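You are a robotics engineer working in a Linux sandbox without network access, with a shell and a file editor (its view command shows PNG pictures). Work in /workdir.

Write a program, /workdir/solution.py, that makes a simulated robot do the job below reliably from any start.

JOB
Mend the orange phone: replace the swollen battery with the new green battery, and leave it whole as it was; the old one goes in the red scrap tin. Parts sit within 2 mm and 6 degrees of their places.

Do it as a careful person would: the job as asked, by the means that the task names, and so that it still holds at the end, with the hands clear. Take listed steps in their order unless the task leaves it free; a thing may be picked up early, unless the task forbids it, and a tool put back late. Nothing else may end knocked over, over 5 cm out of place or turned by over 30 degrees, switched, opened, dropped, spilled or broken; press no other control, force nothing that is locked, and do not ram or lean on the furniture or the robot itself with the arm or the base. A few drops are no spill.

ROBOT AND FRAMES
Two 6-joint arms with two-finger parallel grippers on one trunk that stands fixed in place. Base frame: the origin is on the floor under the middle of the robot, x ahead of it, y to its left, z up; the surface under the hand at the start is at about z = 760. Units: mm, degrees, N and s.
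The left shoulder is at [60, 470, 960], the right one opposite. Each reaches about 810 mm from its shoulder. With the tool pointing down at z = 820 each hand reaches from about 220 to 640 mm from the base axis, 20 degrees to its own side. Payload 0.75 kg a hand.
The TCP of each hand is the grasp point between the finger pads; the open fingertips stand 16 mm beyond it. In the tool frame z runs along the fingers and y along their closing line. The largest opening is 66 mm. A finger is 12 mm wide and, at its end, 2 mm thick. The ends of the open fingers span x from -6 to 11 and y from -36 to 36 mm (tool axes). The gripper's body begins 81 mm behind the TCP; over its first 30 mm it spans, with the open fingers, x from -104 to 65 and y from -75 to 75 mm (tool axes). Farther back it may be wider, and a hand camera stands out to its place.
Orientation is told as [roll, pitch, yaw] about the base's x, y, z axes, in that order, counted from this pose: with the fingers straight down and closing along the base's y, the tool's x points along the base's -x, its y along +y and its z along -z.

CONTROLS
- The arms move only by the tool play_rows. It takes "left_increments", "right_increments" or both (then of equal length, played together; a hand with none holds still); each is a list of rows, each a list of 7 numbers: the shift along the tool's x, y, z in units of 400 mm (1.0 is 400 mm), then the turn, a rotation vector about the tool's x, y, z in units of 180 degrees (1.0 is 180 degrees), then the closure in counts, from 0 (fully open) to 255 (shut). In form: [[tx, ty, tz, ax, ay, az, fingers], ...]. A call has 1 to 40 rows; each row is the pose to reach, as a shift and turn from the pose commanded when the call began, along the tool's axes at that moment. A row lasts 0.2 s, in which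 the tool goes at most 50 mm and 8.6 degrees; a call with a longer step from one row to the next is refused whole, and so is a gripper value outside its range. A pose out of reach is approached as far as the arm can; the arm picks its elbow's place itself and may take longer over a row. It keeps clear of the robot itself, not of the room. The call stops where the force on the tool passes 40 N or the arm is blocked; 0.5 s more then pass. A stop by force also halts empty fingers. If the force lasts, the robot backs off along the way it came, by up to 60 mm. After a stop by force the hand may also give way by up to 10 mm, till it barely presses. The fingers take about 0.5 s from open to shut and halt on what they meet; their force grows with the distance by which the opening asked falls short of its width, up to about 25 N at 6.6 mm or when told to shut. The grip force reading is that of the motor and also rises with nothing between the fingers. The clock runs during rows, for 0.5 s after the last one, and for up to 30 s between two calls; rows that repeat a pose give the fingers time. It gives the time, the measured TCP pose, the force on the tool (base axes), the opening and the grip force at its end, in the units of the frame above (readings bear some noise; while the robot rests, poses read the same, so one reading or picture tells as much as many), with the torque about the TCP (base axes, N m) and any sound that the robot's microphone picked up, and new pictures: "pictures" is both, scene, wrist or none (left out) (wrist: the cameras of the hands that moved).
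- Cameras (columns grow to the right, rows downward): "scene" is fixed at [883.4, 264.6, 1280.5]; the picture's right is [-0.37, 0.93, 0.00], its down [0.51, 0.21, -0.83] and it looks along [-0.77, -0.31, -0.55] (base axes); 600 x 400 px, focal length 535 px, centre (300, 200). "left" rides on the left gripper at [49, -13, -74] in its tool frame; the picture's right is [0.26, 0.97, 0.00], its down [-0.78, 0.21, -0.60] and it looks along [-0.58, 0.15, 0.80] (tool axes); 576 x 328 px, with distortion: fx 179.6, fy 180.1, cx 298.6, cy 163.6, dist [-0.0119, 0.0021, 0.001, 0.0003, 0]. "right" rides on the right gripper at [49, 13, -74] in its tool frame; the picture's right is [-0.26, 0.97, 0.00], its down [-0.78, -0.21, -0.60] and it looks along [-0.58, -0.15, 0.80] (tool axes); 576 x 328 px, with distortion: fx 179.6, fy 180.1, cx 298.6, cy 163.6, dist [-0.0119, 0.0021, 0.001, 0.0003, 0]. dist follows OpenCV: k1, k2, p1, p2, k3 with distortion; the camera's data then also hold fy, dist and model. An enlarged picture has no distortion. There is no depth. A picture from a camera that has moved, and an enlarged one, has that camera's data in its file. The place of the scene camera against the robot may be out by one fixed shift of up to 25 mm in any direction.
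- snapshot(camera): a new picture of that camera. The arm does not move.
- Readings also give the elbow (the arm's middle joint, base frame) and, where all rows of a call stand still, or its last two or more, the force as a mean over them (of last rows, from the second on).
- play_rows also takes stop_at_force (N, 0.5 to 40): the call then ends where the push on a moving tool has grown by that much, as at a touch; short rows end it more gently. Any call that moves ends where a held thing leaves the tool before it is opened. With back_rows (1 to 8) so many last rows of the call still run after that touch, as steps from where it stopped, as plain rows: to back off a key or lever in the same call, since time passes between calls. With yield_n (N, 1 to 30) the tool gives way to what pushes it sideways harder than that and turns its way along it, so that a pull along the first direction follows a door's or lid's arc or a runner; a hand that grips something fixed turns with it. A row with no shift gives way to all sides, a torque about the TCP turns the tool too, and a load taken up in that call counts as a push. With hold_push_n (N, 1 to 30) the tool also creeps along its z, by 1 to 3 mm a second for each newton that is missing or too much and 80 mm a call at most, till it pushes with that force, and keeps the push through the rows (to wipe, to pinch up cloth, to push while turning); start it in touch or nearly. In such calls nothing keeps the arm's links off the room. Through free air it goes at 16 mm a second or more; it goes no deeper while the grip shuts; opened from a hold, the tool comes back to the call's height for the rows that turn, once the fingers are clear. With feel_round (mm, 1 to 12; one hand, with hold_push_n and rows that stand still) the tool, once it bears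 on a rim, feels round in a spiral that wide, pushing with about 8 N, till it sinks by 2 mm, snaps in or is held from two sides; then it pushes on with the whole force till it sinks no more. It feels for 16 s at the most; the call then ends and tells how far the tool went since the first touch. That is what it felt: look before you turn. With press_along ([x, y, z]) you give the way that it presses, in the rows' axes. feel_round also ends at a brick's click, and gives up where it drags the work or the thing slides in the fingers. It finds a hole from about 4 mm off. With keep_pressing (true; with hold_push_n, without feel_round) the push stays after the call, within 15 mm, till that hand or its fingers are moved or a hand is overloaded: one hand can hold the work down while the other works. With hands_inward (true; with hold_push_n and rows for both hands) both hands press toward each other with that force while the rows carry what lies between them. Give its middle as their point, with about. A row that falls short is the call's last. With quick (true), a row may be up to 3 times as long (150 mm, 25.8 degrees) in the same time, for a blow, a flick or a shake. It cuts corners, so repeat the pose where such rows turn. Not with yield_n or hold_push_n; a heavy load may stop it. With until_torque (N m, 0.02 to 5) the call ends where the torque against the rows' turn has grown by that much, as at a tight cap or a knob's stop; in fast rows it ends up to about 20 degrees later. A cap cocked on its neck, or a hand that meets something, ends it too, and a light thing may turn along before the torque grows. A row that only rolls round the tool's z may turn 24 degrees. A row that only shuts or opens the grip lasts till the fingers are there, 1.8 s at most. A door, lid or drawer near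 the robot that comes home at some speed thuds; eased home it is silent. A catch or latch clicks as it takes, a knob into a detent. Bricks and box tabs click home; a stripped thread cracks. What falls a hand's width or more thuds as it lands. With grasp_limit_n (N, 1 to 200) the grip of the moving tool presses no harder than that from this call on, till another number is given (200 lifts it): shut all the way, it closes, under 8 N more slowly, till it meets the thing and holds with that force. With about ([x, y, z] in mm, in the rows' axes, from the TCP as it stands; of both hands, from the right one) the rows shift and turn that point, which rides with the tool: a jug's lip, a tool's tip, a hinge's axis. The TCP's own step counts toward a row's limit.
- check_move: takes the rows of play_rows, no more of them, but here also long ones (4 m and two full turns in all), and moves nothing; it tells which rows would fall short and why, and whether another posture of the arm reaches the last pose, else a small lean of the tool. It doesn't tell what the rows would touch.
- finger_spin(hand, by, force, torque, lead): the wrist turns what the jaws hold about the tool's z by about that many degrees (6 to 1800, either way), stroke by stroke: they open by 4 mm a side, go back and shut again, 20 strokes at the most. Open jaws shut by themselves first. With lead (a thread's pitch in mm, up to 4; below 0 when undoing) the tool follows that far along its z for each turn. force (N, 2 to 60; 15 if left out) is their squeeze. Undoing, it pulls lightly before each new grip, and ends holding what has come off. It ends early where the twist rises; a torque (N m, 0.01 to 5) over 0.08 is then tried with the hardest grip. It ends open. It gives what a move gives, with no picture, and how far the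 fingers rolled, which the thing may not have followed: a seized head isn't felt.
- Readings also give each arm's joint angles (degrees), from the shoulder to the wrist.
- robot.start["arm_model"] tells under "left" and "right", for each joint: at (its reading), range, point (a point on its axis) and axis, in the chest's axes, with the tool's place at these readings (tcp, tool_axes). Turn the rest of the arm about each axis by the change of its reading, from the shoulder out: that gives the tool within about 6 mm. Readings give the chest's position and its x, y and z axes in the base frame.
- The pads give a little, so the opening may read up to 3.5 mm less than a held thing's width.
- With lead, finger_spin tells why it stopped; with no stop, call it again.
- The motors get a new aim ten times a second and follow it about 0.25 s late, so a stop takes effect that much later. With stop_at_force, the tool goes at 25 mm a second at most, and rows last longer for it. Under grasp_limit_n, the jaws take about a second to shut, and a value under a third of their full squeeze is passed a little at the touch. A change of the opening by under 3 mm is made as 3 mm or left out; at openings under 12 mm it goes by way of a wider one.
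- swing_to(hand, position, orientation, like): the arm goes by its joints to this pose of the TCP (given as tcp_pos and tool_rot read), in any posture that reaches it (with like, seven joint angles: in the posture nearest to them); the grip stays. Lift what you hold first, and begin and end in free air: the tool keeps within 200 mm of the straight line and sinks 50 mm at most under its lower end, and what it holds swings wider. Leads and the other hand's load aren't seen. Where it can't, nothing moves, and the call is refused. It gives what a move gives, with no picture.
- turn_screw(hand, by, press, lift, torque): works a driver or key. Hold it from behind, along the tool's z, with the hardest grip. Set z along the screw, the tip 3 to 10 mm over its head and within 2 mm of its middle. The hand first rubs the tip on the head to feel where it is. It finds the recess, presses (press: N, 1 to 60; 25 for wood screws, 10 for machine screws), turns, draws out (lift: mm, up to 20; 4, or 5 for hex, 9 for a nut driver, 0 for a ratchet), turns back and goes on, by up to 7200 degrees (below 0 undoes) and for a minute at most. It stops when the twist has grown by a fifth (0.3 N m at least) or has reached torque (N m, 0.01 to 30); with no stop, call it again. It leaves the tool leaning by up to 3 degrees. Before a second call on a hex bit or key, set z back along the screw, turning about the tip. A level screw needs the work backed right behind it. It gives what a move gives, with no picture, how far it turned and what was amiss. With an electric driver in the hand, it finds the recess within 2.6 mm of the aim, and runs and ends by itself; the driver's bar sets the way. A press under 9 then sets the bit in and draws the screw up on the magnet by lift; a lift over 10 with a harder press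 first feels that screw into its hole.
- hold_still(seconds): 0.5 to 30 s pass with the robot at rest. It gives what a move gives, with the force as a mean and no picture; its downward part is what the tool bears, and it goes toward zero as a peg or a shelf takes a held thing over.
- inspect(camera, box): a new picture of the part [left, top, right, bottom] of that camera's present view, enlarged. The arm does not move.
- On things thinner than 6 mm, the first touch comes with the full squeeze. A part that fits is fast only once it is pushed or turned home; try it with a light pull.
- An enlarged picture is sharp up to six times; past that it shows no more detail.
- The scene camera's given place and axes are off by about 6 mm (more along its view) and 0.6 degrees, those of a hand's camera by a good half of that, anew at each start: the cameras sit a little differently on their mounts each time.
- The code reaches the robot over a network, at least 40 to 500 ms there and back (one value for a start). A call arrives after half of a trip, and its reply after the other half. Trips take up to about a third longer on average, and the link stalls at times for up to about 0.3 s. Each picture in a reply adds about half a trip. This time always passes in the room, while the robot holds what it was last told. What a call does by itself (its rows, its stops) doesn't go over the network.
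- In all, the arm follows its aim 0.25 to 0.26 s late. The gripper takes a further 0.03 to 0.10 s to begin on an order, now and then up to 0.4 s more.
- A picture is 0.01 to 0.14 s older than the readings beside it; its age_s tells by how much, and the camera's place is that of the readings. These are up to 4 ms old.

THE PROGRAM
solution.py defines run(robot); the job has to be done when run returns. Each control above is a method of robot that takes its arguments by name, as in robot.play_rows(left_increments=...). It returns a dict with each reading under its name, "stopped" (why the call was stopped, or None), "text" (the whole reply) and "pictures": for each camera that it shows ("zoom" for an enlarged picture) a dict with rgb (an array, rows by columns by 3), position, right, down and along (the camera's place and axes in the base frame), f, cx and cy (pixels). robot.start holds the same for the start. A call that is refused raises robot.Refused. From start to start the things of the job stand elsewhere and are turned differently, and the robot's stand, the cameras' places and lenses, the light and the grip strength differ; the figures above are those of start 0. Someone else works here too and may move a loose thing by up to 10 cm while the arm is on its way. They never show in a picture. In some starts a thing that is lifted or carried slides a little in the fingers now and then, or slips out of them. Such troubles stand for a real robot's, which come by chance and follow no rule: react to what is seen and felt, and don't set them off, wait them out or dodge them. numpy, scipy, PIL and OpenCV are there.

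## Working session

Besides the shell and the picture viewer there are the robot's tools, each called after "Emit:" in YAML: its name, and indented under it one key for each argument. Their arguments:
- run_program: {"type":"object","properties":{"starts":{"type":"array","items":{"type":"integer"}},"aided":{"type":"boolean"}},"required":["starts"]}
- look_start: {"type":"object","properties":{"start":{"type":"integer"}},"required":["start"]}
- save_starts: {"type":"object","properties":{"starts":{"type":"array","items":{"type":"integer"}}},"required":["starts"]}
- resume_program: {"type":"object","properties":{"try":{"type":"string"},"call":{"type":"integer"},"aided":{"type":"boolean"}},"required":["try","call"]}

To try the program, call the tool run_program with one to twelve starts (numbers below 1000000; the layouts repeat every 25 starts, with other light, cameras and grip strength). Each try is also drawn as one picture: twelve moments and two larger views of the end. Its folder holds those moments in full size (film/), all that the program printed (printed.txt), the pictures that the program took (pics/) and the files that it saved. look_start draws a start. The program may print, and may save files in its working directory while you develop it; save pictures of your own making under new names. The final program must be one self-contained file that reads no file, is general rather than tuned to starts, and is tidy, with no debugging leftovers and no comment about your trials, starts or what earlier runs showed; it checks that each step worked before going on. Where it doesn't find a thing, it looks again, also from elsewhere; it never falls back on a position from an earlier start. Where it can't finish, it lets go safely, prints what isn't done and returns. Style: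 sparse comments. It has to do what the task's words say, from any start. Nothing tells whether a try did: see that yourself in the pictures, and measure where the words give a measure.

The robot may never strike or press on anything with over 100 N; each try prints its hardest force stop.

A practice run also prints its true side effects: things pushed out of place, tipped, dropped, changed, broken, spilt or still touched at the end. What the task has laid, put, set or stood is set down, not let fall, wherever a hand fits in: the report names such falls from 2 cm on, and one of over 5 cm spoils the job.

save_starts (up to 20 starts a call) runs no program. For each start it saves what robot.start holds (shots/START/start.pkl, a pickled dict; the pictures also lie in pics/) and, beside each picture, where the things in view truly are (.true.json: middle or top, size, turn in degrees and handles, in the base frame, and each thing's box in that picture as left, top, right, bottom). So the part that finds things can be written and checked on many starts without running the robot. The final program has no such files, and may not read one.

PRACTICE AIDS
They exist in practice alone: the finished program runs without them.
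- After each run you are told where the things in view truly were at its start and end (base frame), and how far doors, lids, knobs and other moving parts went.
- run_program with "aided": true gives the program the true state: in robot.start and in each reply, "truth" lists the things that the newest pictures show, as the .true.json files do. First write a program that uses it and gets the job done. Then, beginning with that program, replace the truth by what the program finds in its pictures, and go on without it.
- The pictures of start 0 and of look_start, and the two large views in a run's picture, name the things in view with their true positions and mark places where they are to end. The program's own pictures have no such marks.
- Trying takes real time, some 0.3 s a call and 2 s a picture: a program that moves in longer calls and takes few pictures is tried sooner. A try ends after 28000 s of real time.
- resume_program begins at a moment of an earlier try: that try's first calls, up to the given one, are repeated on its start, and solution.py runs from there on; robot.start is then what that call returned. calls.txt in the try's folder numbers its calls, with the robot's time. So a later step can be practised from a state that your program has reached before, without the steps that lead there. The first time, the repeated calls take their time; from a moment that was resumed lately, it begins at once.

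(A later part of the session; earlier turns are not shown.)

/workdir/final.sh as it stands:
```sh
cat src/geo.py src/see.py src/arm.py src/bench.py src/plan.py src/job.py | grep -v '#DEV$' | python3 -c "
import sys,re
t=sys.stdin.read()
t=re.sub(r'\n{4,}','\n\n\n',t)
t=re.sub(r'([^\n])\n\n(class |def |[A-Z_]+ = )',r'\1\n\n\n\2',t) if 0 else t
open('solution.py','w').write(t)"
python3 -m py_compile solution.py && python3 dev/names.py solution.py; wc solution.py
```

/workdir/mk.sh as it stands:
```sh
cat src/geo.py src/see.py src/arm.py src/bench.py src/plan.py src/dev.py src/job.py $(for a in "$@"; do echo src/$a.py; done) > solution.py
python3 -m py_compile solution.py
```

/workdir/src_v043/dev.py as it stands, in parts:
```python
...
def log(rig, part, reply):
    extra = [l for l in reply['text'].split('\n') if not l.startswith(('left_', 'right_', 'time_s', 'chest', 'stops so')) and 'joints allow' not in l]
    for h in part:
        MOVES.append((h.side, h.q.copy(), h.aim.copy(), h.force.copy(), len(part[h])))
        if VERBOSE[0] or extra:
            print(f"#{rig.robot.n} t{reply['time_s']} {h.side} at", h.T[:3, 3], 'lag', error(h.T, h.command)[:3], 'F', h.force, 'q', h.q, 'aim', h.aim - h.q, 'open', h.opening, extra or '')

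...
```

```bash
cd /workdir && grep -n -E "==|IGNORED|Trouble|tug|misfit|truth|heard|HEARD" runs/044_start24/log.txt | cut -c1-200; echo; grep -n -E "==|IGNORED|Trouble|tug|misfit|truth|heard|HEARD" runs/044_start3/log.txt | cut -c1-200
```

```text
1:== find the things  (call 0, t 0.0)
2:   truth: phone [350, -36, 767] y0 t0 | new [488, 155, 779] y4 t0 | door [335, -36, 772] y0 t0
17:== take off the door  (call 19, t 31.1)
18:   truth: phone [350, -36, 767] y0 t0 | new [488, 155, 779] y4 t0 | door [335, -36, 772] y0 t0
55:#86 t121.6 left at [369.6  10.4 772.6] lag [ -6.    9.2 -20.1] F [-2.4  4.5 -3.2] q [ 50.7  41.3  84.1  20.8  39.6 125.8] aim [ 0.  -1.6 -0.7  0.6 -0.4 -0. ] open 47.2 ['heard: pop']
61:== put the swollen battery in the tin  (call 105, t 154.5)
62:   truth: phone [371, 11, 767] y266 t0 | new [488, 155, 779] y4 t0 | door [465, 50, 762] y266 t0 | old [372, 21, 769] y266 t0
79:#135 t192.5 left at [370.1  16.7 770.6] lag [-0.8  1.9 -4.1] F [-0.9  2.  -0.6] q [ 51.2  41.8  82.4  15.6  42.7 130.3] aim [-0.  -0.4  0.1  0.4 -0.3 -0.4] open 32.8 ['heard: pop']
92:== fit the new battery  (call 161, t 230.4)
93:   truth: phone [371, 12, 767] y266 t0 | new [488, 155, 779] y4 t0 | door [465, 50, 762] y266 t0 | old [362, 153, 767] y191 t0
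116:   misfit [0.9 0.2 1.2 0.2 0.4 0.4]
117:   IGNORED SNAP
118:#206 t277.6 left at [367.5  15.6 768.2] lag [ 1.6 -7.8 11. ] F [ 0.7 -1.1  6.8] q [ 56.8  51.   62.2  -1.9  65.2 -33. ] aim [-0.3  0.6  1.1 -0.  -0.3 -0. ] open 32.8 ['heard: snap']
128:   misfit [ 1.2 0.1 -0.9 0.3 0.9 0.1]
142:   misfit [ 1.2 0.1 -0.8 0.3 1.3 0.1]
143:Trouble: the new battery was not heard to snap in
145:   truth: phone [368, 12, 767] y266 t0 | new [369, 22, 769] y266 t0 | door [465, 50, 762] y266 t0 | old [362, 153, 767] y191 t0
159:   tug [ 0.1 -1.5 -0.6]
165:== refit the door  (call 275, t 372.7)
166:   truth: phone [366, 20, 767] y262 t0 | new [367, 30, 769] y262 t0 | door [465, 50, 762] y266 t0 | old [362, 153, 767] y191 t0
189:   misfit [-0.5 0.5 1. 0.2 -0.1 1.6]
194:   IGNORED SNAP
195:#311 t415.1 left at [364.5  21.8 770.7] lag [ 11.6 -16.6  28.3] F [ 1.5 -1.9 18.5] q [ 50.6  39.9  86.7  19.8  39.1 122.8] aim [-0.1  2.2  1.7 -0.4  0.2 -0.6] open 47.2 ['heard: snap']
202:   misfit [-0.3 0.5 -0.3 -0.4 -0.3 1. ]
216:   misfit [-0.4 0.5 -0.4 -0.7 -0.8 1. ]
217:Trouble: the door was not heard to snap in
219:   truth: phone [368, 16, 767] y262 t0 | new [370, 26, 769] y262 t0 | door [371, 31, 771] y263 t0 | old [362, 153, 767] y191 t0
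233:   tug [0.5 0.5 1. ]
239:== put the phone back  (call 371, t 502.3)
240:   truth: phone [370, 13, 767] y262 t0 | new [370, 26, 769] y262 t0 | door [372, 29, 771] y263 t0 | old [362, 153, 767] y191 t0

1:== find the things  (call 0, t 0.0)
2:   truth: phone [378, -152, 767] y7 t0 | new [411, -50, 779] y15 t0 | door [363, -154, 772] y7 t0
11:== take off the door  (call 15, t 21.8)
12:   truth: phone [378, -152, 767] y7 t0 | new [411, -50, 779] y15 t0 | door [363, -154, 772] y7 t0
51:#75 t95.8 left at [354.7  57.8 781.8] lag [-3.7  5.1 -9.1] F [ 0.4  0.6 -2.1] q [ 48.3  33.5  97.9  25.   34.3 115.7] aim [ 0.1 -1.  -0.3 -0.  -0.4  0.3] open 47.0 ['heard: pop']
57:== put the swollen battery in the tin  (call 97, t 128.9)
58:   truth: phone [352, 57, 767] y269 t0 | new [411, -50, 779] y15 t0 | door [384, 254, 762] y269 t0
75:#125 t161.1 left at [352.4  65.6 770.8] lag [-3.8  4.5 -6.4] F [-1.4  1.6 -2.5] q [ 49.1  34.9  96.3  18.3  37.  121.5] aim [ 0.  -0.8 -0.2  0.2 -0.5  0. ] open 32.9 ['heard: pop']
88:== fit the new battery  (call 150, t 193.5)
89:   truth: phone [353, 57, 767] y268 t0 | new [411, -50, 779] y15 t0 | door [384, 254, 762] y269 t0 | old [453, 124, 767] y226 t0
112:   misfit [ 1. -0. 1.6 0. 0.3 0.2]
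114:   IGNORED SNAP
115:#191 t235.1 right at [353.   69.2 766.3] lag [ 3.4  9.5 16.1] F [-0.3  0.3 11. ] q [ 59.7  60.6  43.9   4.7  68.  148.9] aim [-0.2  0.9  1.5  0.2 -0.2  0.1] open 32.9 ['heard: snap']
125:   misfit [0.9 0.1 0.2 0.3 0.1 0.3]
139:   misfit [ 1.1 0.1 -0.1 0.1 0.1 0.4]
140:Trouble: the new battery was not heard to snap in
142:   truth: phone [356, 59, 767] y269 t0 | new [356, 69, 769] y269 t0 | door [384, 254, 762] y269 t0 | old [453, 124, 767] y226 t0
155:   tug [-0. -1.3 -0.2]
161:== refit the door  (call 261, t 324.0)
162:   truth: phone [357, 60, 767] y-89 t0 | new [357, 70, 769] y-88 t0 | door [384, 254, 762] y269 t0 | old [453, 124, 767] y226 t0
185:   misfit [ 0.4 0.6 0.6 0.3 -0.2 -0. ]
189:   IGNORED SNAP
190:#306 t367.9 left at [356.3  65.5 769. ] lag [  9.6 -16.7  25.7] F [ 1.9 -3.1 19.4] q [ 51.9  36.7  91.2   5.3  43.1 137.4] aim [-0.2  2.1  1.5 -0.3  0.3 -0.5] open 47.0 ['heard: snap']
196:   misfit [-0.2 0.2 -0.3 -0.1 -0.9 0.5]
209:   misfit [-0.1 0.1 -0.3 -0.5 -1. 0.6]
210:Trouble: the door was not heard to snap in
212:   truth: phone [359, 56, 767] y-89 t0 | new [359, 66, 769] y-88 t0 | door [359, 71, 772] y-88 t0 | old [453, 124, 767] y226 t0
226:   tug [0.2 0.2 0.3]
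232:== put the phone back  (call 365, t 440.4)
233:   truth: phone [360, 55, 767] y-88 t0 | new [360, 65, 769] y-88 t0 | door [360, 70, 772] y-88 t0 | old [453, 124, 767] y226 t0
```

View /workdir/runs/044_start24/film.png

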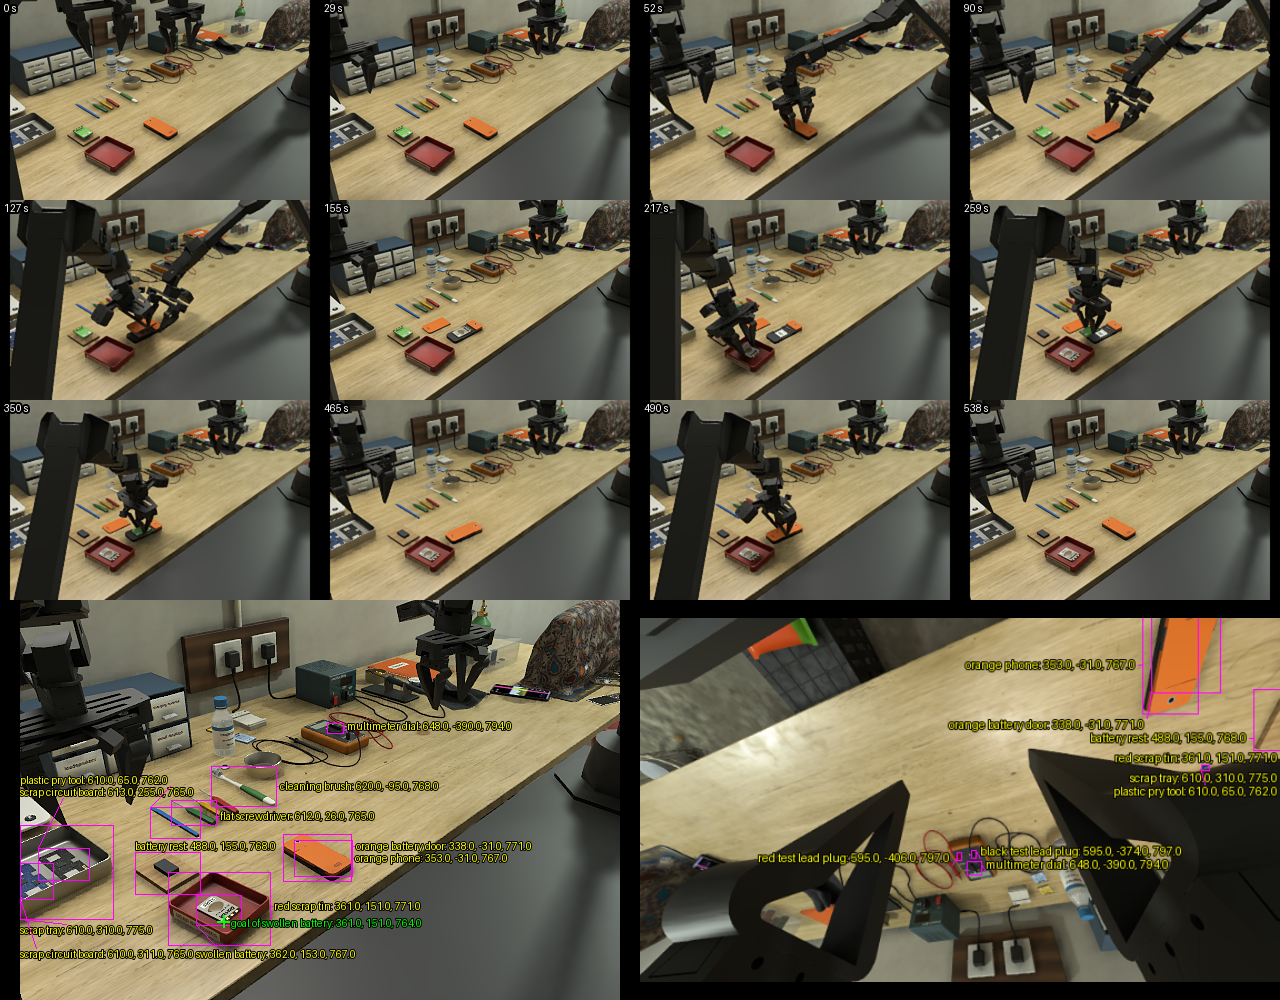

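```bash
cd /workdir && sh mk.sh && cat > dev/ends.sh <<'EOF'
for d in /workdir/runs/$1_*; do echo "$(basename $d): $(grep -c Trouble $d/log.txt) troubles; $(tail -1 $d/log.txt | cut -c1-80)"; grep Trouble $d/log.txt | sort | uniq -c; done
EOF
```

```text
(no output)
```

Emit:
run_program:
  starts: [100,101,102,103,104,105,106,107,108,109]
  aided: true

```text
start 100: the program ran to its end; ended at 357 s after 291 calls; force stops 0; side effects: none; picture: runs/045_start100/film.png
truly, at the start (base frame, mm): orange phone middle [422.0, 54.0, 767.0], turned -109.0 degrees; new green battery middle [419.0, -75.0, 779.0], turned -59.0 degrees; orange battery door middle [408.0, 59.0, 772.0], turned -109.0 degrees; red scrap tin top [437.0, 191.0, 764.0], turned -97.0 degrees; red scrap tin middle [437.0, 191.0, 771.0], turned -97.0 degrees; battery rest middle [419.0, -75.0, 768.0], turned -59.0 degrees; scrap tray middle [610.0, 210.0, 775.0], turned -87.0 degrees; scrap circuit board middle [610.0, 211.0, 765.0], turned -87.0 degrees; scrap circuit board middle [613.0, 155.0, 765.0], turned -87.0 degrees; scrap circuit board middle [607.0, 267.0, 765.0], turned -87.0 degrees; flat screwdriver middle [612.0, -74.0, 765.0], turned 4.0 degrees; star screwdriver middle [612.0, -102.0, 765.0], turned 1.0 degrees; cross-head screwdriver middle [612.0, -130.0, 765.0], turned -2.0 degrees; plastic pry tool middle [610.0, -35.0, 762.0], turned 2.0 degrees; cleaning brush middle [620.0, -195.0, 768.0], turned 0.0 degrees; small steel dish middle [650.0, -275.0, 774.0], turned -90.0 degrees
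truly, at the end (base frame, mm): orange phone middle [424.0, 54.0, 767.0], turned -109.0 degrees; orange battery door middle [409.0, 59.0, 772.0], turned -109.0 degrees; swollen battery middle [437.0, 189.0, 767.0], turned 113.0 degrees; red scrap tin top [437.0, 191.0, 764.0], turned -97.0 degrees; red scrap tin middle [437.0, 191.0, 771.0], turned -97.0 degrees; battery rest middle [419.0, -75.0, 768.0], turned -59.0 degrees; scrap circuit board middle [607.0, 267.0, 765.0], turned -87.0 degrees; scrap tray middle [610.0, 210.0, 775.0], turned -87.0 degrees; scrap circuit board middle [610.0, 211.0, 765.0], turned -87.0 degrees; cleaning brush middle [620.0, -195.0, 768.0], turned 0.0 degrees; black test lead plug middle [595.0, -474.0, 797.0], turned -90.0 degrees; scrap circuit board middle [613.0, 155.0, 765.0], turned -87.0 degrees; star screwdriver middle [612.0, -102.0, 765.0], turned 1.0 degrees; small steel dish middle [650.0, -275.0, 774.0], turned -90.0 degrees; red test lead plug middle [595.0, -506.0, 797.0], turned -90.0 degrees; flat screwdriver middle [612.0, -74.0, 765.0], turned 4.0 degrees
truly, parts that move: kitchen scale tare button slides from 0 (shut) to 2 (open) mm: -0 at the start, -0 to -0 on the way, -0 at the end; multimeter dial turns from 0 (shut) to 100 (open) degrees: 0 at the start, 0 to 0 on the way, 0 at the end
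Done.

start 101: the program ran to its end; ended at 363 s after 292 calls; force stops 0; side effects: none; picture: runs/045_start101/film.png
truly, at the start (base frame, mm): orange phone middle [401.0, 51.0, 767.0], turned -93.0 degrees; new green battery middle [378.0, -91.0, 779.0], turned -107.0 degrees; orange battery door middle [386.0, 52.0, 772.0], turned -93.0 degrees; red scrap tin top [416.0, 177.0, 764.0], turned 42.0 degrees; battery rest middle [378.0, -91.0, 768.0], turned -107.0 degrees; red scrap tin middle [416.0, 177.0, 771.0], turned 42.0 degrees; star screwdriver middle [662.0, -102.0, 765.0], turned 1.0 degrees; cross-head screwdriver middle [662.0, -130.0, 765.0], turned -2.0 degrees; flat screwdriver middle [662.0, -74.0, 765.0], turned 4.0 degrees; cleaning brush middle [670.0, -195.0, 768.0], turned 0.0 degrees; plastic pry tool middle [660.0, -35.0, 762.0], turned 2.0 degrees; scrap tray middle [660.0, 210.0, 775.0], turned -87.0 degrees; scrap circuit board middle [660.0, 211.0, 765.0], turned -87.0 degrees; scrap circuit board middle [657.0, 267.0, 765.0], turned -87.0 degrees; scrap circuit board middle [663.0, 155.0, 765.0], turned -87.0 degrees
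truly, at the end (base frame, mm): orange phone middle [402.0, 53.0, 767.0], turned -93.0 degrees; orange battery door middle [387.0, 54.0, 772.0], turned -93.0 degrees; swollen battery middle [417.0, 176.0, 767.0], turned 102.0 degrees; red scrap tin top [416.0, 177.0, 764.0], turned 42.0 degrees; red scrap tin middle [416.0, 177.0, 771.0], turned 42.0 degrees; battery rest middle [378.0, -91.0, 768.0], turned -107.0 degrees; scrap tray middle [660.0, 210.0, 775.0], turned -87.0 degrees; scrap circuit board middle [660.0, 211.0, 765.0], turned -87.0 degrees; cleaning brush middle [670.0, -195.0, 768.0], turned 0.0 degrees; scrap circuit board middle [663.0, 155.0, 765.0], turned -87.0 degrees; flat screwdriver middle [662.0, -74.0, 765.0], turned 4.0 degrees
truly, parts that move: kitchen scale tare button slides from 0 (shut) to 2 (open) mm: -0 at the start, -0 to -0 on the way, -0 at the end
Done.

start 102: the program ran to its end; ended at 365 s after 279 calls; force stops 0; side effects: none; picture: runs/045_start102/film.png
truly, at the start (base frame, mm): orange phone middle [379.0, 154.0, 767.0], turned -57.0 degrees; new green battery middle [327.0, 46.0, 779.0], turned -109.0 degrees; orange battery door middle [367.0, 146.0, 772.0], turned -57.0 degrees; red scrap tin top [391.0, 320.0, 764.0], turned -116.0 degrees; battery rest middle [327.0, 46.0, 768.0], turned -109.0 degrees; red scrap tin middle [391.0, 320.0, 771.0], turned -116.0 degrees; star screwdriver middle [612.0, -2.0, 765.0], turned 1.0 degrees; cross-head screwdriver middle [612.0, -30.0, 765.0], turned -2.0 degrees; flat screwdriver middle [612.0, 26.0, 765.0], turned 4.0 degrees; cleaning brush middle [620.0, -95.0, 768.0], turned 0.0 degrees; plastic pry tool middle [610.0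, 65.0, 762.0], turned 2.0 degrees; small steel dish middle [650.0, -175.0, 774.0], turned -90.0 degrees; scrap circuit board middle [607.0, 367.0, 765.0], turned -87.0 degrees; scrap tray middle [610.0, 310.0, 775.0], turned -87.0 degrees; scrap circuit board middle [610.0, 311.0, 765.0], turned -87.0 degrees; scrap circuit board middle [613.0, 255.0, 765.0], turned -87.0 degrees
truly, at the end (base frame, mm): orange phone middle [380.0, 152.0, 767.0], turned -57.0 degrees; orange battery door middle [367.0, 144.0, 771.0], turned -58.0 degrees; swollen battery middle [392.0, 318.0, 767.0], turned 95.0 degrees; red scrap tin top [391.0, 320.0, 764.0], turned -116.0 degrees; red scrap tin middle [391.0, 320.0, 771.0], turned -116.0 degrees; battery rest middle [327.0, 46.0, 768.0], turned -109.0 degrees; scrap tray middle [610.0, 310.0, 775.0], turned -87.0 degrees; scrap circuit board middle [610.0, 311.0, 765.0], turned -87.0 degrees; scrap circuit board middle [613.0, 255.0, 765.0], turned -87.0 degrees; scrap circuit board middle [607.0, 367.0, 765.0], turned -87.0 degrees; black test lead plug middle [595.0, -374.0, 797.0], turned -90.0 degrees; cleaning brush middle [620.0, -95.0, 768.0], turned 0.0 degrees; red test lead plug middle [595.0, -406.0, 797.0], turned -90.0 degrees; small steel dish middle [650.0, -175.0, 774.0], turned -90.0 degrees; black test lead middle [660.0, -282.0, 765.0]; multimeter dial middle [648.0, -390.0, 794.0], turned to 0.0 degrees (shut 0.0, open 100.0)
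truly, parts that move: kitchen scale tare button slides from 0 (shut) to 2 (open) mm: -0 at the start, -0 to -0 on the way, -0 at the end; multimeter dial turns from 0 (shut) to 100 (open) degrees: 0 at the start, 0 to 0 on the way, 0 at the end
Done.

start 103: the program ran to its end; ended at 450 s after 307 calls; force stops 0; side effects: none; picture: runs/045_start103/film.png
truly, at the start (base frame, mm): orange phone middle [378.0, -152.0, 767.0], turned -83.0 degrees; new green battery middle [411.0, -50.0, 779.0], turned -74.0 degrees; orange battery door middle [363.0, -154.0, 772.0], turned -83.0 degrees; red scrap tin top [451.0, 126.0, 764.0], turned -44.0 degrees; battery rest middle [411.0, -50.0, 768.0], turned -74.0 degrees; red scrap tin middle [451.0, 126.0, 771.0], turned -44.0 degrees; black test lead plug middle [645.0, -474.0, 797.0], turned -90.0 degrees; red test lead plug middle [645.0, -506.0, 797.0], turned -90.0 degrees; flat screwdriver middle [662.0, -74.0, 765.0], turned 4.0 degrees; cleaning brush middle [670.0, -195.0, 768.0], turned 0.0 degrees; plastic pry tool middle [660.0, -35.0, 762.0], turned 2.0 degrees; star screwdriver middle [662.0, -102.0, 765.0], turned 1.0 degrees; small steel dish middle [700.0, -275.0, 774.0], turned -90.0 degrees; black test lead middle [710.0, -382.0, 765.0]; multimeter dial middle [698.0, -490.0, 794.0], turned to 0.0 degrees (shut 0.0, open 100.0); scrap circuit board middle [663.0, 155.0, 765.0], turned -87.0 degrees
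truly, at the end (base frame, mm): orange phone middle [378.0, -150.0, 767.0], turned -83.0 degrees; new green battery middle [368.0, -151.0, 769.0], turned -83.0 degrees; orange battery door middle [363.0, -152.0, 772.0], turned -83.0 degrees; swollen battery middle [451.0, 125.0, 767.0], turned 137.0 degrees; red scrap tin top [451.0, 126.0, 764.0], turned -44.0 degrees; red scrap tin middle [451.0, 126.0, 771.0], turned -44.0 degrees; battery rest middle [411.0, -50.0, 768.0], turned -74.0 degrees; scrap circuit board middle [657.0, 267.0, 765.0], turned -87.0 degrees; cleaning brush middle [670.0, -195.0, 768.0], turned 0.0 degrees; scrap tray middle [660.0, 210.0, 775.0], turned -87.0 degrees; scrap circuit board middle [660.0, 211.0, 765.0], turned -87.0 degrees; cross-head screwdriver middle [662.0, -130.0, 765.0], turned -2.0 degrees; black test lead plug middle [645.0, -474.0, 797.0], turned -90.0 degrees; star screwdriver middle [662.0, -102.0, 765.0], turned 1.0 degrees; scrap circuit board middle [663.0, 155.0, 765.0], turned -87.0 degrees; red test lead plug middle [645.0, -506.0, 797.0], turned -90.0 degrees
truly, parts that move: multimeter dial turns from 0 (shut) to 100 (open) degrees: 0 at the start, 0 to 0 on the way, 0 at the end
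Done.

start 104: the program ran to its end; ended at 476 s after 382 calls; force stops 0; side effects: none; picture: runs/045_start104/film.png
truly, at the start (base frame, mm): orange phone middle [425.0, 42.0, 767.0], turned -72.0 degrees; new green battery middle [408.0, -69.0, 779.0], turned -75.0 degrees; orange battery door middle [410.0, 37.0, 772.0], turned -72.0 degrees; red scrap tin top [464.0, 205.0, 764.0], turned -100.0 degrees; battery rest middle [408.0, -69.0, 768.0], turned -75.0 degrees; red scrap tin middle [464.0, 205.0, 771.0], turned -100.0 degrees; cross-head screwdriver middle [612.0, -130.0, 765.0], turned -2.0 degrees; star screwdriver middle [612.0, -102.0, 765.0], turned 1.0 degrees; flat screwdriver middle [612.0, -74.0, 765.0], turned 4.0 degrees; cleaning brush middle [620.0, -195.0, 768.0], turned 0.0 degrees; plastic pry tool middle [610.0, -35.0, 762.0], turned 2.0 degrees; scrap circuit board middle [607.0, 267.0, 765.0], turned -87.0 degrees; scrap tray middle [610.0, 210.0, 775.0], turned -87.0 degrees; scrap circuit board middle [610.0, 211.0, 765.0], turned -87.0 degrees; small steel dish middle [650.0, -275.0, 774.0], turned -90.0 degrees; scrap circuit board middle [613.0, 155.0, 765.0], turned -87.0 degrees
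truly, at the end (base frame, mm): orange phone middle [378.0, 8.0, 767.0], turned -158.0 degrees; new green battery middle [374.0, 17.0, 769.0], turned -157.0 degrees; orange battery door middle [397.0, 65.0, 767.0], turned -140.0 degrees; swollen battery middle [467.0, 205.0, 767.0], turned 111.0 degrees; red scrap tin top [464.0, 205.0, 764.0], turned -100.0 degrees; red scrap tin middle [464.0, 205.0, 771.0], turned -100.0 degrees; battery rest middle [410.0, -73.0, 768.0], turned -72.0 degrees; scrap tray middle [610.0, 210.0, 775.0], turned -87.0 degrees; scrap circuit board middle [610.0, 211.0, 765.0], turned -87.0 degrees; cleaning brush middle [620.0, -195.0, 768.0], turned 0.0 degrees; scrap circuit board middle [613.0, 155.0, 765.0], turned -87.0 degrees; cross-head screwdriver middle [612.0, -130.0, 765.0], turned -2.0 degrees; black test lead plug middle [595.0, -474.0, 797.0], turned -90.0 degrees; star screwdriver middle [612.0, -102.0, 765.0], turned 1.0 degrees; small steel dish middle [650.0, -275.0, 774.0], turned -90.0 degrees; red test lead plug middle [595.0, -506.0, 797.0], turned -90.0 degrees
truly, parts that move: kitchen scale tare button slides from 0 (shut) to 2 (open) mm: -0 at the start, -0 to -0 on the way, -0 at the end; multimeter dial turns from 0 (shut) to 100 (open) degrees: 0 at the start, 0 to 0 on the way, 0 at the end
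Trouble: stopped in row 5 (left hand): the held thing left the tool; the commanded pose is now the measured one
Trouble: the fingers do not get to the door
Trouble: the fingers do not get to the door
Trouble: the fingers do not get to the door
Trouble: the fingers do not get to the door
Trouble: the fingers do not get to the door
Trouble: the fingers do not get to the door
Trouble: the fingers do not get to the door
Trouble: the fingers do not get to the door
Not done: refit the door, put the phone back

start 105: the program ran to its end; ended at 399 s after 303 calls; force stops 0; side effects: none; picture: runs/045_start105/film.png
truly, at the start (base frame, mm): orange phone middle [435.0, 28.0, 767.0], turned -78.0 degrees; new green battery middle [402.0, -73.0, 779.0], turned -110.0 degrees; orange battery door middle [420.0, 25.0, 772.0], turned -78.0 degrees; red scrap tin top [409.0, 131.0, 764.0], turned 7.0 degrees; red scrap tin middle [409.0, 131.0, 771.0], turned 7.0 degrees; battery rest middle [402.0, -73.0, 768.0], turned -110.0 degrees; flat screwdriver middle [612.0, -74.0, 765.0], turned 4.0 degrees; star screwdriver middle [612.0, -102.0, 765.0], turned 1.0 degrees; cross-head screwdriver middle [612.0, -130.0, 765.0], turned -2.0 degrees; plastic pry tool middle [610.0, -35.0, 762.0], turned 2.0 degrees; scrap circuit board middle [613.0, 155.0, 765.0], turned -87.0 degrees; scrap tray middle [610.0, 210.0, 775.0], turned -87.0 degrees; scrap circuit board middle [610.0, 211.0, 765.0], turned -87.0 degrees; cleaning brush middle [620.0, -195.0, 768.0], turned 0.0 degrees; scrap circuit board middle [607.0, 267.0, 765.0], turned -87.0 degrees
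truly, at the end (base frame, mm): orange phone middle [438.0, 25.0, 767.0], turned -78.0 degrees; orange battery door middle [423.0, 22.0, 772.0], turned -78.0 degrees; swollen battery middle [413.0, 132.0, 767.0], turned 97.0 degrees; red scrap tin top [409.0, 131.0, 764.0], turned 7.0 degrees; red scrap tin middle [409.0, 131.0, 771.0], turned 7.0 degrees; battery rest middle [402.0, -73.0, 768.0], turned -110.0 degrees; scrap tray middle [610.0, 210.0, 775.0], turned -87.0 degrees; scrap circuit board middle [610.0, 211.0, 765.0], turned -87.0 degrees; cleaning brush middle [620.0, -195.0, 768.0], turned 0.0 degrees; cross-head screwdriver middle [612.0, -130.0, 765.0], turned -2.0 degrees; scrap circuit board middle [613.0, 155.0, 765.0], turned -87.0 degrees; black test lead plug middle [595.0, -474.0, 797.0], turned -90.0 degrees; star screwdriver middle [612.0, -102.0, 765.0], turned 1.0 degrees; small steel dish middle [650.0, -275.0, 774.0], turned -90.0 degrees; flat screwdriver middle [612.0, -74.0, 765.0], turned 4.0 degrees; red test lead plug middle [595.0, -506.0, 797.0], turned -90.0 degrees
truly, parts that move: kitchen scale tare button slides from 0 (shut) to 2 (open) mm: -0 at the start, -0 to -0 on the way, -0 at the end; multimeter dial turns from 0 (shut) to 100 (open) degrees: 0 at the start, 0 to 0 on the way, 0 at the end
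Done.

start 106: the program ran to its end; ended at 561 s after 351 calls; force stops 0; side effects: none; picture: runs/045_start106/film.png
truly, at the start (base frame, mm): orange phone middle [345.0, 34.0, 767.0], turned -99.0 degrees; new green battery middle [451.0, -84.0, 779.0], turned -80.0 degrees; orange battery door middle [330.0, 36.0, 772.0], turned -99.0 degrees; red scrap tin top [417.0, 211.0, 764.0], turned 151.0 degrees; battery rest middle [451.0, -84.0, 768.0], turned -80.0 degrees; red scrap tin middle [417.0, 211.0, 771.0], turned 151.0 degrees; scrap circuit board middle [607.0, 267.0, 765.0], turned -87.0 degrees; scrap tray middle [610.0, 210.0, 775.0], turned -87.0 degrees; scrap circuit board middle [610.0, 211.0, 765.0], turned -87.0 degrees; scrap circuit board middle [613.0, 155.0, 765.0], turned -87.0 degrees; flat screwdriver middle [612.0, -74.0, 765.0], turned 4.0 degrees; star screwdriver middle [612.0, -102.0, 765.0], turned 1.0 degrees; cross-head screwdriver middle [612.0, -130.0, 765.0], turned -2.0 degrees; plastic pry tool middle [610.0, -35.0, 762.0], turned 2.0 degrees; cleaning brush middle [620.0, -195.0, 768.0], turned 0.0 degrees; small steel dish middle [650.0, -275.0, 774.0], turned -90.0 degrees
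truly, at the end (base frame, mm): orange phone middle [352.0, 31.0, 767.0], turned -99.0 degrees; orange battery door middle [337.0, 34.0, 771.0], turned -98.0 degrees; swollen battery middle [420.0, 211.0, 767.0], turned 91.0 degrees; red scrap tin top [417.0, 211.0, 764.0], turned 151.0 degrees; red scrap tin middle [417.0, 211.0, 771.0], turned 151.0 degrees; battery rest middle [451.0, -84.0, 768.0], turned -80.0 degrees; scrap tray middle [610.0, 210.0, 775.0], turned -87.0 degrees; scrap circuit board middle [610.0, 211.0, 765.0], turned -87.0 degrees; scrap circuit board middle [607.0, 267.0, 765.0], turned -87.0 degrees; scrap circuit board middle [613.0, 155.0, 765.0], turned -87.0 degrees; cleaning brush middle [620.0, -195.0, 768.0], turned 0.0 degrees; cross-head screwdriver middle [612.0, -130.0, 765.0], turned -2.0 degrees; black test lead plug middle [595.0, -474.0, 797.0], turned -90.0 degrees; star screwdriver middle [612.0, -102.0, 765.0], turned 1.0 degrees; small steel dish middle [650.0, -275.0, 774.0], turned -90.0 degrees; red test lead plug middle [595.0, -506.0, 797.0], turned -90.0 degrees
truly, parts that move: kitchen scale tare button slides from 0 (shut) to 2 (open) mm: -0 at the start, -0 to -0 on the way, -0 at the end
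Done.

start 107: the program ran to its end; ended at 422 s after 281 calls; force stops 0; side effects: none; picture: runs/045_start107/film.png
truly, at the start (base frame, mm): orange phone middle [330.0, 47.0, 767.0], turned -75.0 degrees; new green battery middle [466.0, -98.0, 779.0], turned -114.0 degrees; orange battery door middle [315.0, 43.0, 772.0], turned -75.0 degrees; red scrap tin top [469.0, 219.0, 764.0], turned -84.0 degrees; battery rest middle [466.0, -98.0, 768.0], turned -114.0 degrees; red scrap tin middle [469.0, 219.0, 771.0], turned -84.0 degrees; flat screwdriver middle [612.0, -74.0, 765.0], turned 4.0 degrees; star screwdriver middle [612.0, -102.0, 765.0], turned 1.0 degrees; cross-head screwdriver middle [612.0, -130.0, 765.0], turned -2.0 degrees; plastic pry tool middle [610.0, -35.0, 762.0], turned 2.0 degrees; cleaning brush middle [620.0, -195.0, 768.0], turned 0.0 degrees; scrap circuit board middle [607.0, 267.0, 765.0], turned -87.0 degrees; scrap tray middle [610.0, 210.0, 775.0], turned -87.0 degrees; scrap circuit board middle [610.0, 211.0, 765.0], turned -87.0 degrees; scrap circuit board middle [613.0, 155.0, 765.0], turned -87.0 degrees; small steel dish middle [650.0, -275.0, 774.0], turned -90.0 degrees
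truly, at the end (base frame, mm): orange phone middle [329.0, 47.0, 767.0], turned -75.0 degrees; orange battery door middle [314.0, 43.0, 772.0], turned -75.0 degrees; swollen battery middle [469.0, 219.0, 767.0], turned 127.0 degrees; red scrap tin top [469.0, 219.0, 764.0], turned -84.0 degrees; red scrap tin middle [469.0, 219.0, 771.0], turned -84.0 degrees; battery rest middle [466.0, -98.0, 768.0], turned -114.0 degrees; scrap tray middle [610.0, 210.0, 775.0], turned -87.0 degrees; scrap circuit board middle [610.0, 211.0, 765.0], turned -87.0 degrees; scrap circuit board middle [607.0, 267.0, 765.0], turned -87.0 degrees; scrap circuit board middle [613.0, 155.0, 765.0], turned -87.0 degrees; cleaning brush middle [620.0, -195.0, 768.0], turned 0.0 degrees; cross-head screwdriver middle [612.0, -130.0, 765.0], turned -2.0 degrees; black test lead plug middle [595.0, -474.0, 797.0], turned -90.0 degrees; star screwdriver middle [612.0, -102.0, 765.0], turned 1.0 degrees; small steel dish middle [650.0, -275.0, 774.0], turned -90.0 degrees; red test lead plug middle [595.0, -506.0, 797.0], turned -90.0 degrees
Done.

start 108: the program ran to its end; ended at 395 s after 278 calls; force stops 0; side effects: none; picture: runs/045_start108/film.png
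truly, at the start (base frame, mm): orange phone middle [361.0, 53.0, 767.0], turned -81.0 degrees; new green battery middle [440.0, -50.0, 779.0], turned -65.0 degrees; orange battery door middle [346.0, 50.0, 772.0], turned -81.0 degrees; red scrap tin top [385.0, 192.0, 764.0], turned -94.0 degrees; red scrap tin middle [385.0, 192.0, 771.0], turned -94.0 degrees; battery rest middle [440.0, -50.0, 768.0], turned -65.0 degrees; scrap tray middle [610.0, 210.0, 775.0], turned -87.0 degrees; scrap circuit board middle [610.0, 211.0, 765.0], turned -87.0 degrees; scrap circuit board middle [607.0, 267.0, 765.0], turned -87.0 degrees; scrap circuit board middle [613.0, 155.0, 765.0], turned -87.0 degrees; star screwdriver middle [612.0, -102.0, 765.0], turned 1.0 degrees; flat screwdriver middle [612.0, -74.0, 765.0], turned 4.0 degrees; cross-head screwdriver middle [612.0, -130.0, 765.0], turned -2.0 degrees; plastic pry tool middle [610.0, -35.0, 762.0], turned 2.0 degrees; cleaning brush middle [620.0, -195.0, 768.0], turned 0.0 degrees; small steel dish middle [650.0, -275.0, 774.0], turned -90.0 degrees
truly, at the end (base frame, mm): orange phone middle [361.0, 52.0, 767.0], turned -82.0 degrees; orange battery door middle [346.0, 49.0, 771.0], turned -81.0 degrees; swollen battery middle [388.0, 194.0, 767.0], turned 87.0 degrees; red scrap tin top [385.0, 192.0, 764.0], turned -94.0 degrees; red scrap tin middle [385.0, 192.0, 771.0], turned -94.0 degrees; battery rest middle [440.0, -50.0, 768.0], turned -65.0 degrees; scrap circuit board middle [607.0, 267.0, 765.0], turned -87.0 degrees; scrap tray middle [610.0, 210.0, 775.0], turned -87.0 degrees; scrap circuit board middle [610.0, 211.0, 765.0], turned -87.0 degrees; cleaning brush middle [620.0, -195.0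, 768.0], turned 0.0 degrees; cross-head screwdriver middle [612.0, -130.0, 765.0], turned -2.0 degrees; black test lead plug middle [595.0, -474.0, 797.0], turned -90.0 degrees; scrap circuit board middle [613.0, 155.0, 765.0], turned -87.0 degrees; small steel dish middle [650.0, -275.0, 774.0], turned -90.0 degrees; red test lead plug middle [595.0, -506.0, 797.0], turned -90.0 degrees; black test lead middle [660.0, -382.0, 765.0]
truly, parts that move: multimeter dial turns from 0 (shut) to 100 (open) degrees: 0 at the start, 0 to 0 on the way, 0 at the end
Done.

start 109: the program ran to its end; ended at 496 s after 396 calls; force stops 0; side effects: none; picture: runs/045_start109/film.png
truly, at the start (base frame, mm): orange phone middle [381.0, 163.0, 767.0], turned -66.0 degrees; new green battery middle [343.0, 48.0, 779.0], turned -62.0 degrees; orange battery door middle [367.0, 157.0, 772.0], turned -66.0 degrees; red scrap tin top [400.0, 299.0, 764.0], turned -75.0 degrees; battery rest middle [343.0, 48.0, 768.0], turned -62.0 degrees; red scrap tin middle [400.0, 299.0, 771.0], turned -75.0 degrees; scrap circuit board middle [557.0, 317.0, 765.0], turned -87.0 degrees; scrap tray middle [560.0, 260.0, 775.0], turned -87.0 degrees; scrap circuit board middle [560.0, 261.0, 765.0], turned -87.0 degrees; flat screwdriver middle [562.0, -24.0, 765.0], turned 4.0 degrees; star screwdriver middle [562.0, -52.0, 765.0], turned 1.0 degrees; cross-head screwdriver middle [562.0, -80.0, 765.0], turned -2.0 degrees; plastic pry tool middle [560.0, 15.0, 762.0], turned 2.0 degrees; scrap circuit board middle [563.0, 205.0, 765.0], turned -87.0 degrees; cleaning brush middle [570.0, -145.0, 768.0], turned 0.0 degrees
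truly, at the end (base frame, mm): orange phone middle [383.0, 164.0, 767.0], turned -66.0 degrees; orange battery door middle [369.0, 157.0, 772.0], turned -66.0 degrees; swollen battery middle [403.0, 300.0, 767.0], turned -15.0 degrees; red scrap tin top [400.0, 299.0, 764.0], turned -75.0 degrees; red scrap tin middle [400.0, 299.0, 771.0], turned -75.0 degrees; battery rest middle [343.0, 48.0, 768.0], turned -62.0 degrees; scrap circuit board middle [557.0, 317.0, 765.0], turned -87.0 degrees; scrap tray middle [560.0, 260.0, 775.0], turned -87.0 degrees; scrap circuit board middle [560.0, 261.0, 765.0], turned -87.0 degrees; cleaning brush middle [570.0, -145.0, 768.0], turned 0.0 degrees; scrap circuit board middle [563.0, 205.0, 765.0], turned -87.0 degrees; black test lead plug middle [545.0, -424.0, 797.0], turned -90.0 degrees; small steel dish middle [600.0, -225.0, 774.0], turned -90.0 degrees; flat screwdriver middle [562.0, -24.0, 765.0], turned 4.0 degrees; black test lead middle [610.0, -332.0, 765.0]; multimeter dial middle [598.0, -440.0, 794.0], turned to 0.0 degrees (shut 0.0, open 100.0)
truly, parts that move: kitchen scale tare button slides from 0 (shut) to 2 (open) mm: -0 at the start, -0 to -0 on the way, -0 at the end; multimeter dial turns from 0 (shut) to 100 (open) degrees: 0 at the start, 0 to 0 on the way, 0 at the end
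Trouble: found no way to reach the phone with both hands
Done.
```

```bash
cd /workdir && grep -A400 "== refit the door" runs/045_start104/log.txt | cut -c1-230 | head -90
```

```text
== refit the door  (call 220, t 279.9)
   truth: phone [331, 57, 767] y-83 t0 | new [329, 67, 769] y-82 t0 | door [425, 67, 762] y-82 t0 | old [467, 205, 767] y201 t0
CHECKPOINT steprefitdoor 220
   fetch door left [ -8. 0. 2.4 0. 20. 180. ] 0.35
   #223 left wide door at [430.4 47.7 759.9 -0.1 -0.2 -79.9] tip [ -8.4 2. 48.5 0.2 19.9 -179.8] [[0.96, 0.95]]
   #224 left zoom door at [430.5 47.6 759.7 -0.2 -0.3 -80. ] tip [ -8.4 1.9 48.7 0.2 19.7 -179.8] 0.99
   left settled 1 [ 0.6 -0.1 -0.2] [0.2 0.2 0.2] F [ 0.5 -0.7 2. ]
   #227 left zoom door at [431.2 47.9 760. -0.1 -0.1 -79.7] tip [ -8.5 -0.5 10.6 0.2 19.9 180. ] 1.0
   left settled 11 [ 0.4 0.3 -0.7] [-0.1 -0.3 0.1] F [ 1.3 -0.2 -1.6]
   #240 left zoom door at [431.2 47.8 759.5 -0. -0. -79.7] tip [ -8.5 -0.3 2.2 -0. 20. 180. ] 0.99
   #242 left zoom door at [430.4 47.4 759.5 0.1 -0. -79.8] tip [ -8.5 -0. 2.2 0.2 20. -179.9] 0.98
   #245 left held door at [401.7 97.1 800.5 0.1 -0.4 -86.2] tip [ -8.4 -0. 2. -0. 19.8 -179.9] 0.87
   #245 left wide phone at [337. 51.1 757.8 0.4 0.1 -80.3] tip [-42.8 72.7 44.2 0.3 20.3 174.3] [[0.66, 0.92], [0.64, 0.92]]
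   #246 left held door at [401.7 97. 800.4 0.1 -0.3 -86.1] tip [ -8.5 0. 2.2 0. 19.9 -180. ] 0.84
   #246 left zoom phone at [337.1 51.1 758. 0.6 -0.3 -80. ] tip [-42.2 72.9 44.1 0.5 19.9 174.1] 0.99
#248 t309.6 left at [349.7  68.3 801.1] lag [ 0.   0.  -8.8] F [-1.   1.8 -0.4] q [ 48.4  27.1 103.2  24.7  32.4 128.2] aim [0. 0. 0. 0. 0. 0.] open 0.0 ['stopped in row 5 (left hand): the held thing left the tool; the commanded p
Trouble: stopped in row 5 (left hand): the held thing left the tool; the commanded pose is now the measured one
   at call 248 [('left', array([349.7,  68.3, 801.1]), 0.0, array([-1. ,  1.8, -0.4])), ('right', array([ 300. , -280.7,  965. ]), 65.7, array([0.7, 0. , 0.2]))]
   truth: phone [331, 57, 767] y-83 t0 | new [329, 67, 769] y-82 t0 | door [369, 91, 767] y-83 t11 | old [467, 205, 767] y201 t0
   fetch door left [ -8. 0. 1.6 0. 10. 180. ] 0.69
   #257 left wide door at [369. 71.1 759.8 -0.3 -0.5 -80.4] tip [ 2.8 -18.4 47.4 -0.4 9.4 179. ] [[0.88, 0.89], [0.79, 0.89]]
   #258 left zoom door at [369.1 71.1 759.3 -0.7 -0.8 -80.3] tip [ 3. -18.8 47.8 -0.8 9.1 178.8] 0.83
   left settled 0 [-0.7 0.3 2.9] [-0.4 -0.5 -0. ] F [0.8 0.1 1.2]
   #260 left zoom door at [371.1 70.6 763.1 -0.7 -0.6 -79.9] tip [ -8.2 -2.2 10.1 -0.5 10.6 179.5] 0.73
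   left settled 1 [-2. -0.5 5.1] [-0.4 0.2 -0. ] F [-4.7 5.2 13.8]
   #263 left zoom door at [375.1 69.5 762.2 -0.8 -0.5 -76.2] tip [ -7.9 -2.9 7.4 0. 10.5 176.3] 0.75
   left settled 0 [-4. -0.8 5.9] [-0.6 -0.1 -3.7] F [-5.3 5.9 17. ]
   #265 left zoom door at [380.2 67.7 761.6 -0.9 -0.3 -72.1] tip [ -7.1 -3.3 8. -0.3 10.7 174.8] 0.74
   left settled 0 [-5.5 0. 6.5] [-0.7 -0.5 -5.2] F [-5.7 6.4 23.1]
   #267 left zoom door at [384.8 64.8 761.5 -0.9 -0.1 -68.9] tip [ -6.9 -3.3 8.1 -0.4 11.1 174.8] 0.74
Trouble: the fingers do not get to the door
   at call 267 [('left', array([379.4,  70.1, 769.6]), 59.7, array([-5.7,  6.4, 23.1])), ('right', array([ 300. , -280.7,  965. ]), 65.7, array([-0.4,  0.3, -0.4]))]
   truth: phone [346, 44, 767] y-77 t0 | new [344, 54, 769] y-77 t0 | door [380, 85, 767] y-71 t11 | old [467, 205, 767] y201 t0
   fetch door left [ -8. 0. 2.4 0. 20. 180. ] 3.94
   #272 left wide door at [387.3 67.7 764. -0.5 0.4 -69. ] tip [ -5.3 -3.7 44.6 0.3 20.8 -179.7] [[0.91, 0.97]]
   #273 left zoom door at [387.3 67.7 763.6 -0.6 0.5 -68.9] tip [ -5.4 -3.8 45.1 0.2 21. -179.8] 0.8
   left settled 1 [ 1.3 -0.8 -1.8] [0.1 0.1 0.1] F [0.2 0.7 0.7]
   #276 left zoom door at [388. 67.6 763.9 -0.6 0.4 -68.6] tip [ -9.7 0.2 8.8 -0. 19.8 179.8] 0.73
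   left settled 0 [ 0.3 -0.2 4.9] [ 0.2 0.1 -0.2] F [-2.5 5.1 12.2]
   #278 left zoom door at [388.5 66.9 764.2 -0.7 0.4 -67.9] tip [ -9.1 0.1 7.1 0.1 20.2 179.5] 0.73
   left settled 0 [-3.3 -1.3 4.7] [-0.2 0.1 -0.6] F [-2.7 5.9 15.1]
   #280 left zoom door at [391.1 65. 764.1 -0.7 0.4 -66.2] tip [ -7.5 -0.2 7.3 -0. 20.5 178.4] 0.73
   left settled 0 [-2.4 -0.6 4.9] [-0.4 -0.2 -1.6] F [-4.7 5.7 20.3]
   #282 left zoom door at [392.8 63. 763.9 -0.7 0.4 -65.2] tip [ -8.1 -0.1 7.4 -0.1 20.7 178.9] 0.73
Trouble: the fingers do not get to the door
   at call 282 [('left', array([389.4,  70.4, 771.4]), 59.3, array([-4.7,  5.7, 20.3])), ('right', array([ 300. , -280.7,  965. ]), 65.7, array([-0.3,  0. ,  0. ]))]
   truth: phone [352, 37, 767] y-76 t0 | new [349, 47, 769] y-75 t0 | door [384, 81, 767] y-68 t11 | old [467, 205, 767] y201 t0
   fetch door left [ -8. 0. 3.2 0. 30. 180. ] 4.35
   #287 left wide door at [395.1 67.5 764.5 -0.5 0.4 -64.9] tip [ -4.3 -5.1 48.4 0.2 30.4 -179.9] [[0.78, 0.97]]
   #288 left zoom door at [395.2 67.3 763.9 -0.8 0.5 -64.8] tip [ -4.6 -5.2 49. -0.1 30.5 179.9] 0.8
   left settled 2 [ 0.7 0.4 -0.9] [0.1 0.1 0.1] F [-1.5 1.2 2. ]
   #292 left zoom door at [396. 67.8 764.3 -0.8 0.7 -64.6] tip [ -8.7 -1.3 9.7 -0. 30.1 179.9] 0.73
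   left settled 1 [-2.7 -0.7 4.4] [-0.6 -0. 0.2] F [-4.7 3. 9.6]
   #295 left zoom door at [398.7 67.3 764.2 -0.8 0.8 -63.4] tip [ -7. -1.5 7.7 0.2 30.6 179.5] 0.73
   left settled 0 [-2.6 1.5 4.6] [-0.6 -0.1 -0.6] F [-4.9 4.2 12.7]
   #297 left zoom door at [399.6 65.6 764. -0.8 0.8 -63.1] tip [ -7.3 -1.6 7.9 -0.1 30.6 178.9] 0.73
   left settled 0 [-4. 0. 4.6] [-0.5 -0.3 -1. ] F [-4.8 4.9 15. ]
   #299 left zoom door at [400.6 65.2 764.2 -0.9 0.9 -62.2] tip [ -4.9 -0.7 7.6 0.1 30.6 179.3] 0.73
Trouble: the fingers do not get to the door
   at call 299 [('left', array([397.8,  69.2, 771.9]), 59.3, array([-4.8,  4.9, 15. ])), ('right', array([ 300. , -280.7,  965. ]), 65.7, array([0.4, 0.1, 1. ]))]
   truth: phone [358, 31, 767] y-74 t0 | new [356, 40, 769] y-74 t0 | door [387, 78, 767] y-65 t11 | old [467, 205, 767] y201 t0
   #302 scene phone MOVED to [354.7 28.8 764.2 -0. -1.2 -73.5] from [337.1 51.1 758. 0.6 -0.3 -80. ] 0
   fetch door left [-8. 0. 1.6 0. 10. 0. ] 4.19
   #304 left wide door at [387.5 59.2 758.2 -0.5 -0.2 -65.5] tip [-6.1 12.1 53.5 -0.1 10.5 3.3] [[0.86, 0.86]]
   #305 left zoom door at [387.5 59.6 755.8 -0.6 -0. -64.6] tip [-5.7 11.8 55.9 0.1 10.3 2.4] 0.8
   left settled 1 [0. 0.1 0.1] [ 0. -0.2 -0. ] F [ 0.7 -0.5 2.6]
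   #308 left zoom door at [388.4 59.9 754. -0.6 -0.1 -64.3] tip [-8.1 -0.8 13. 0.3 10.1 -0.3] 0.68
   left settled 0 [ 0.5 -0.4 10.9] [ 0.1 -0.2 -0.4] F [-4.8 6.4 15.3]
   #310 left zoom door at [388.5 59.7 754.4 -0.6 -0.2 -64.2] tip [-7.6 -0.6 12. -0.4 9.9 -0.9] 0.69
   left settled 0 [ 3.4 0.2 10.4] [-0.2 0.3 -0.8] F [-6.1 7.5 22.8]
   #312 left zoom door at [390.1 58.5 754.4 -0.7 -0.1 -63. ] tip [-6.3 -0.6 12. -0.3 9.1 -2.3] 0.68
   left settled 0 [ 4.8 0.1 10.3] [-1. -0.2 -2.2] F [-6.8 8.5 26.3]
   #314 left zoom door at [391.9 57. 754.4 -0.7 -0.1 -61.8] tip [-5.4 -0.8 11.8 -0.1 9. -3.2] 0.68
Trouble: the fingers do not get to the door
   at call 314 [('left', array([388.7,  61.4, 766.2]), 59.3, array([-6.8,  8.5, 26.3])), ('right', array([ 300. , -280.7,  965. ]), 65.7, array([-0.5,  0.4,  0.1]))]
   truth: phone [363, 26, 767] y-74 t0 | new [360, 35, 769] y-74 t0 | door [390, 76, 767] y-63 t11 | old [467, 205, 767] y201 t0
   fetch door left [ -8. 0. 2.4 0. 20. 180. ] 4.78
   #319 left wide door at [399.2 59.7 762.5 -0.5 0.1 -60.3] tip [ -8. -9.1 40.4 -0.1 20.4 178.7] [[0.92, 0.92]]
   #320 left zoom door at [399.5 59.4 762.1 -0.2 0.1 -60.3] tip [ -8.4 -9. 40.8 0.2 20.5 178.8] 0.8
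   left settled 4 [-1.4 0.7 0.5] [ 0. -0.1 -0.1] F [ 0.9 -0.1 -1.4]
   #326 left zoom door at [399. 60.2 763.3 -0.3 0.2 -60.2] tip [ -5.7 -0.7 10.4 -0.1 20.1 179.7] 0.71
   left settled 2 [-2.8 0.4 5.5] [-0.7 -0.3 0.7] F [-2.4 2.1 14.1]
   #330 left zoom door at [399.5 59.8 763.7 -0.3 0.2 -60.1] tip [ -5.8 -0.6 7.5 0.3 20.8 -179.3] 0.71
   left settled 0 [-3.7 -0. 5.1] [-0.8 -0.1 0.6] F [-5.7 5.9 17.5]
   #332 left zoom door at [400.3 59.6 763.3 -0.3 0.2 -59.8] tip [ -4.8 -0.6 7.9 -0.3 20.6 179.5] 0.73
   left settled 0 [-3.5 0.6 5.5] [-0.4 -0.5 -0.4] F [-3.4 5.2 19.5]
   #334 left zoom door at [400.4 59.6 763.3 -0.3 0.2 -59.7] tip [ -4.6 -0.7 7.9 -0.3 20.6 179.2] 0.73
Trouble: the fingers do not get to the door
   at call 334 [('left', array([397.5,  63.2, 771.3]), 59.3, array([-3.4,  5.2, 19.5])), ('right', array([ 300. , -280.7,  965. ]), 65.7, array([-0.3,  0.2, -0.5]))]
   truth: phone [363, 26, 767] y-74 t0 | new [360, 35, 769] y-74 t0 | door [391, 76, 767] y-62 t11 | old [467, 205, 767] y201 t0
```

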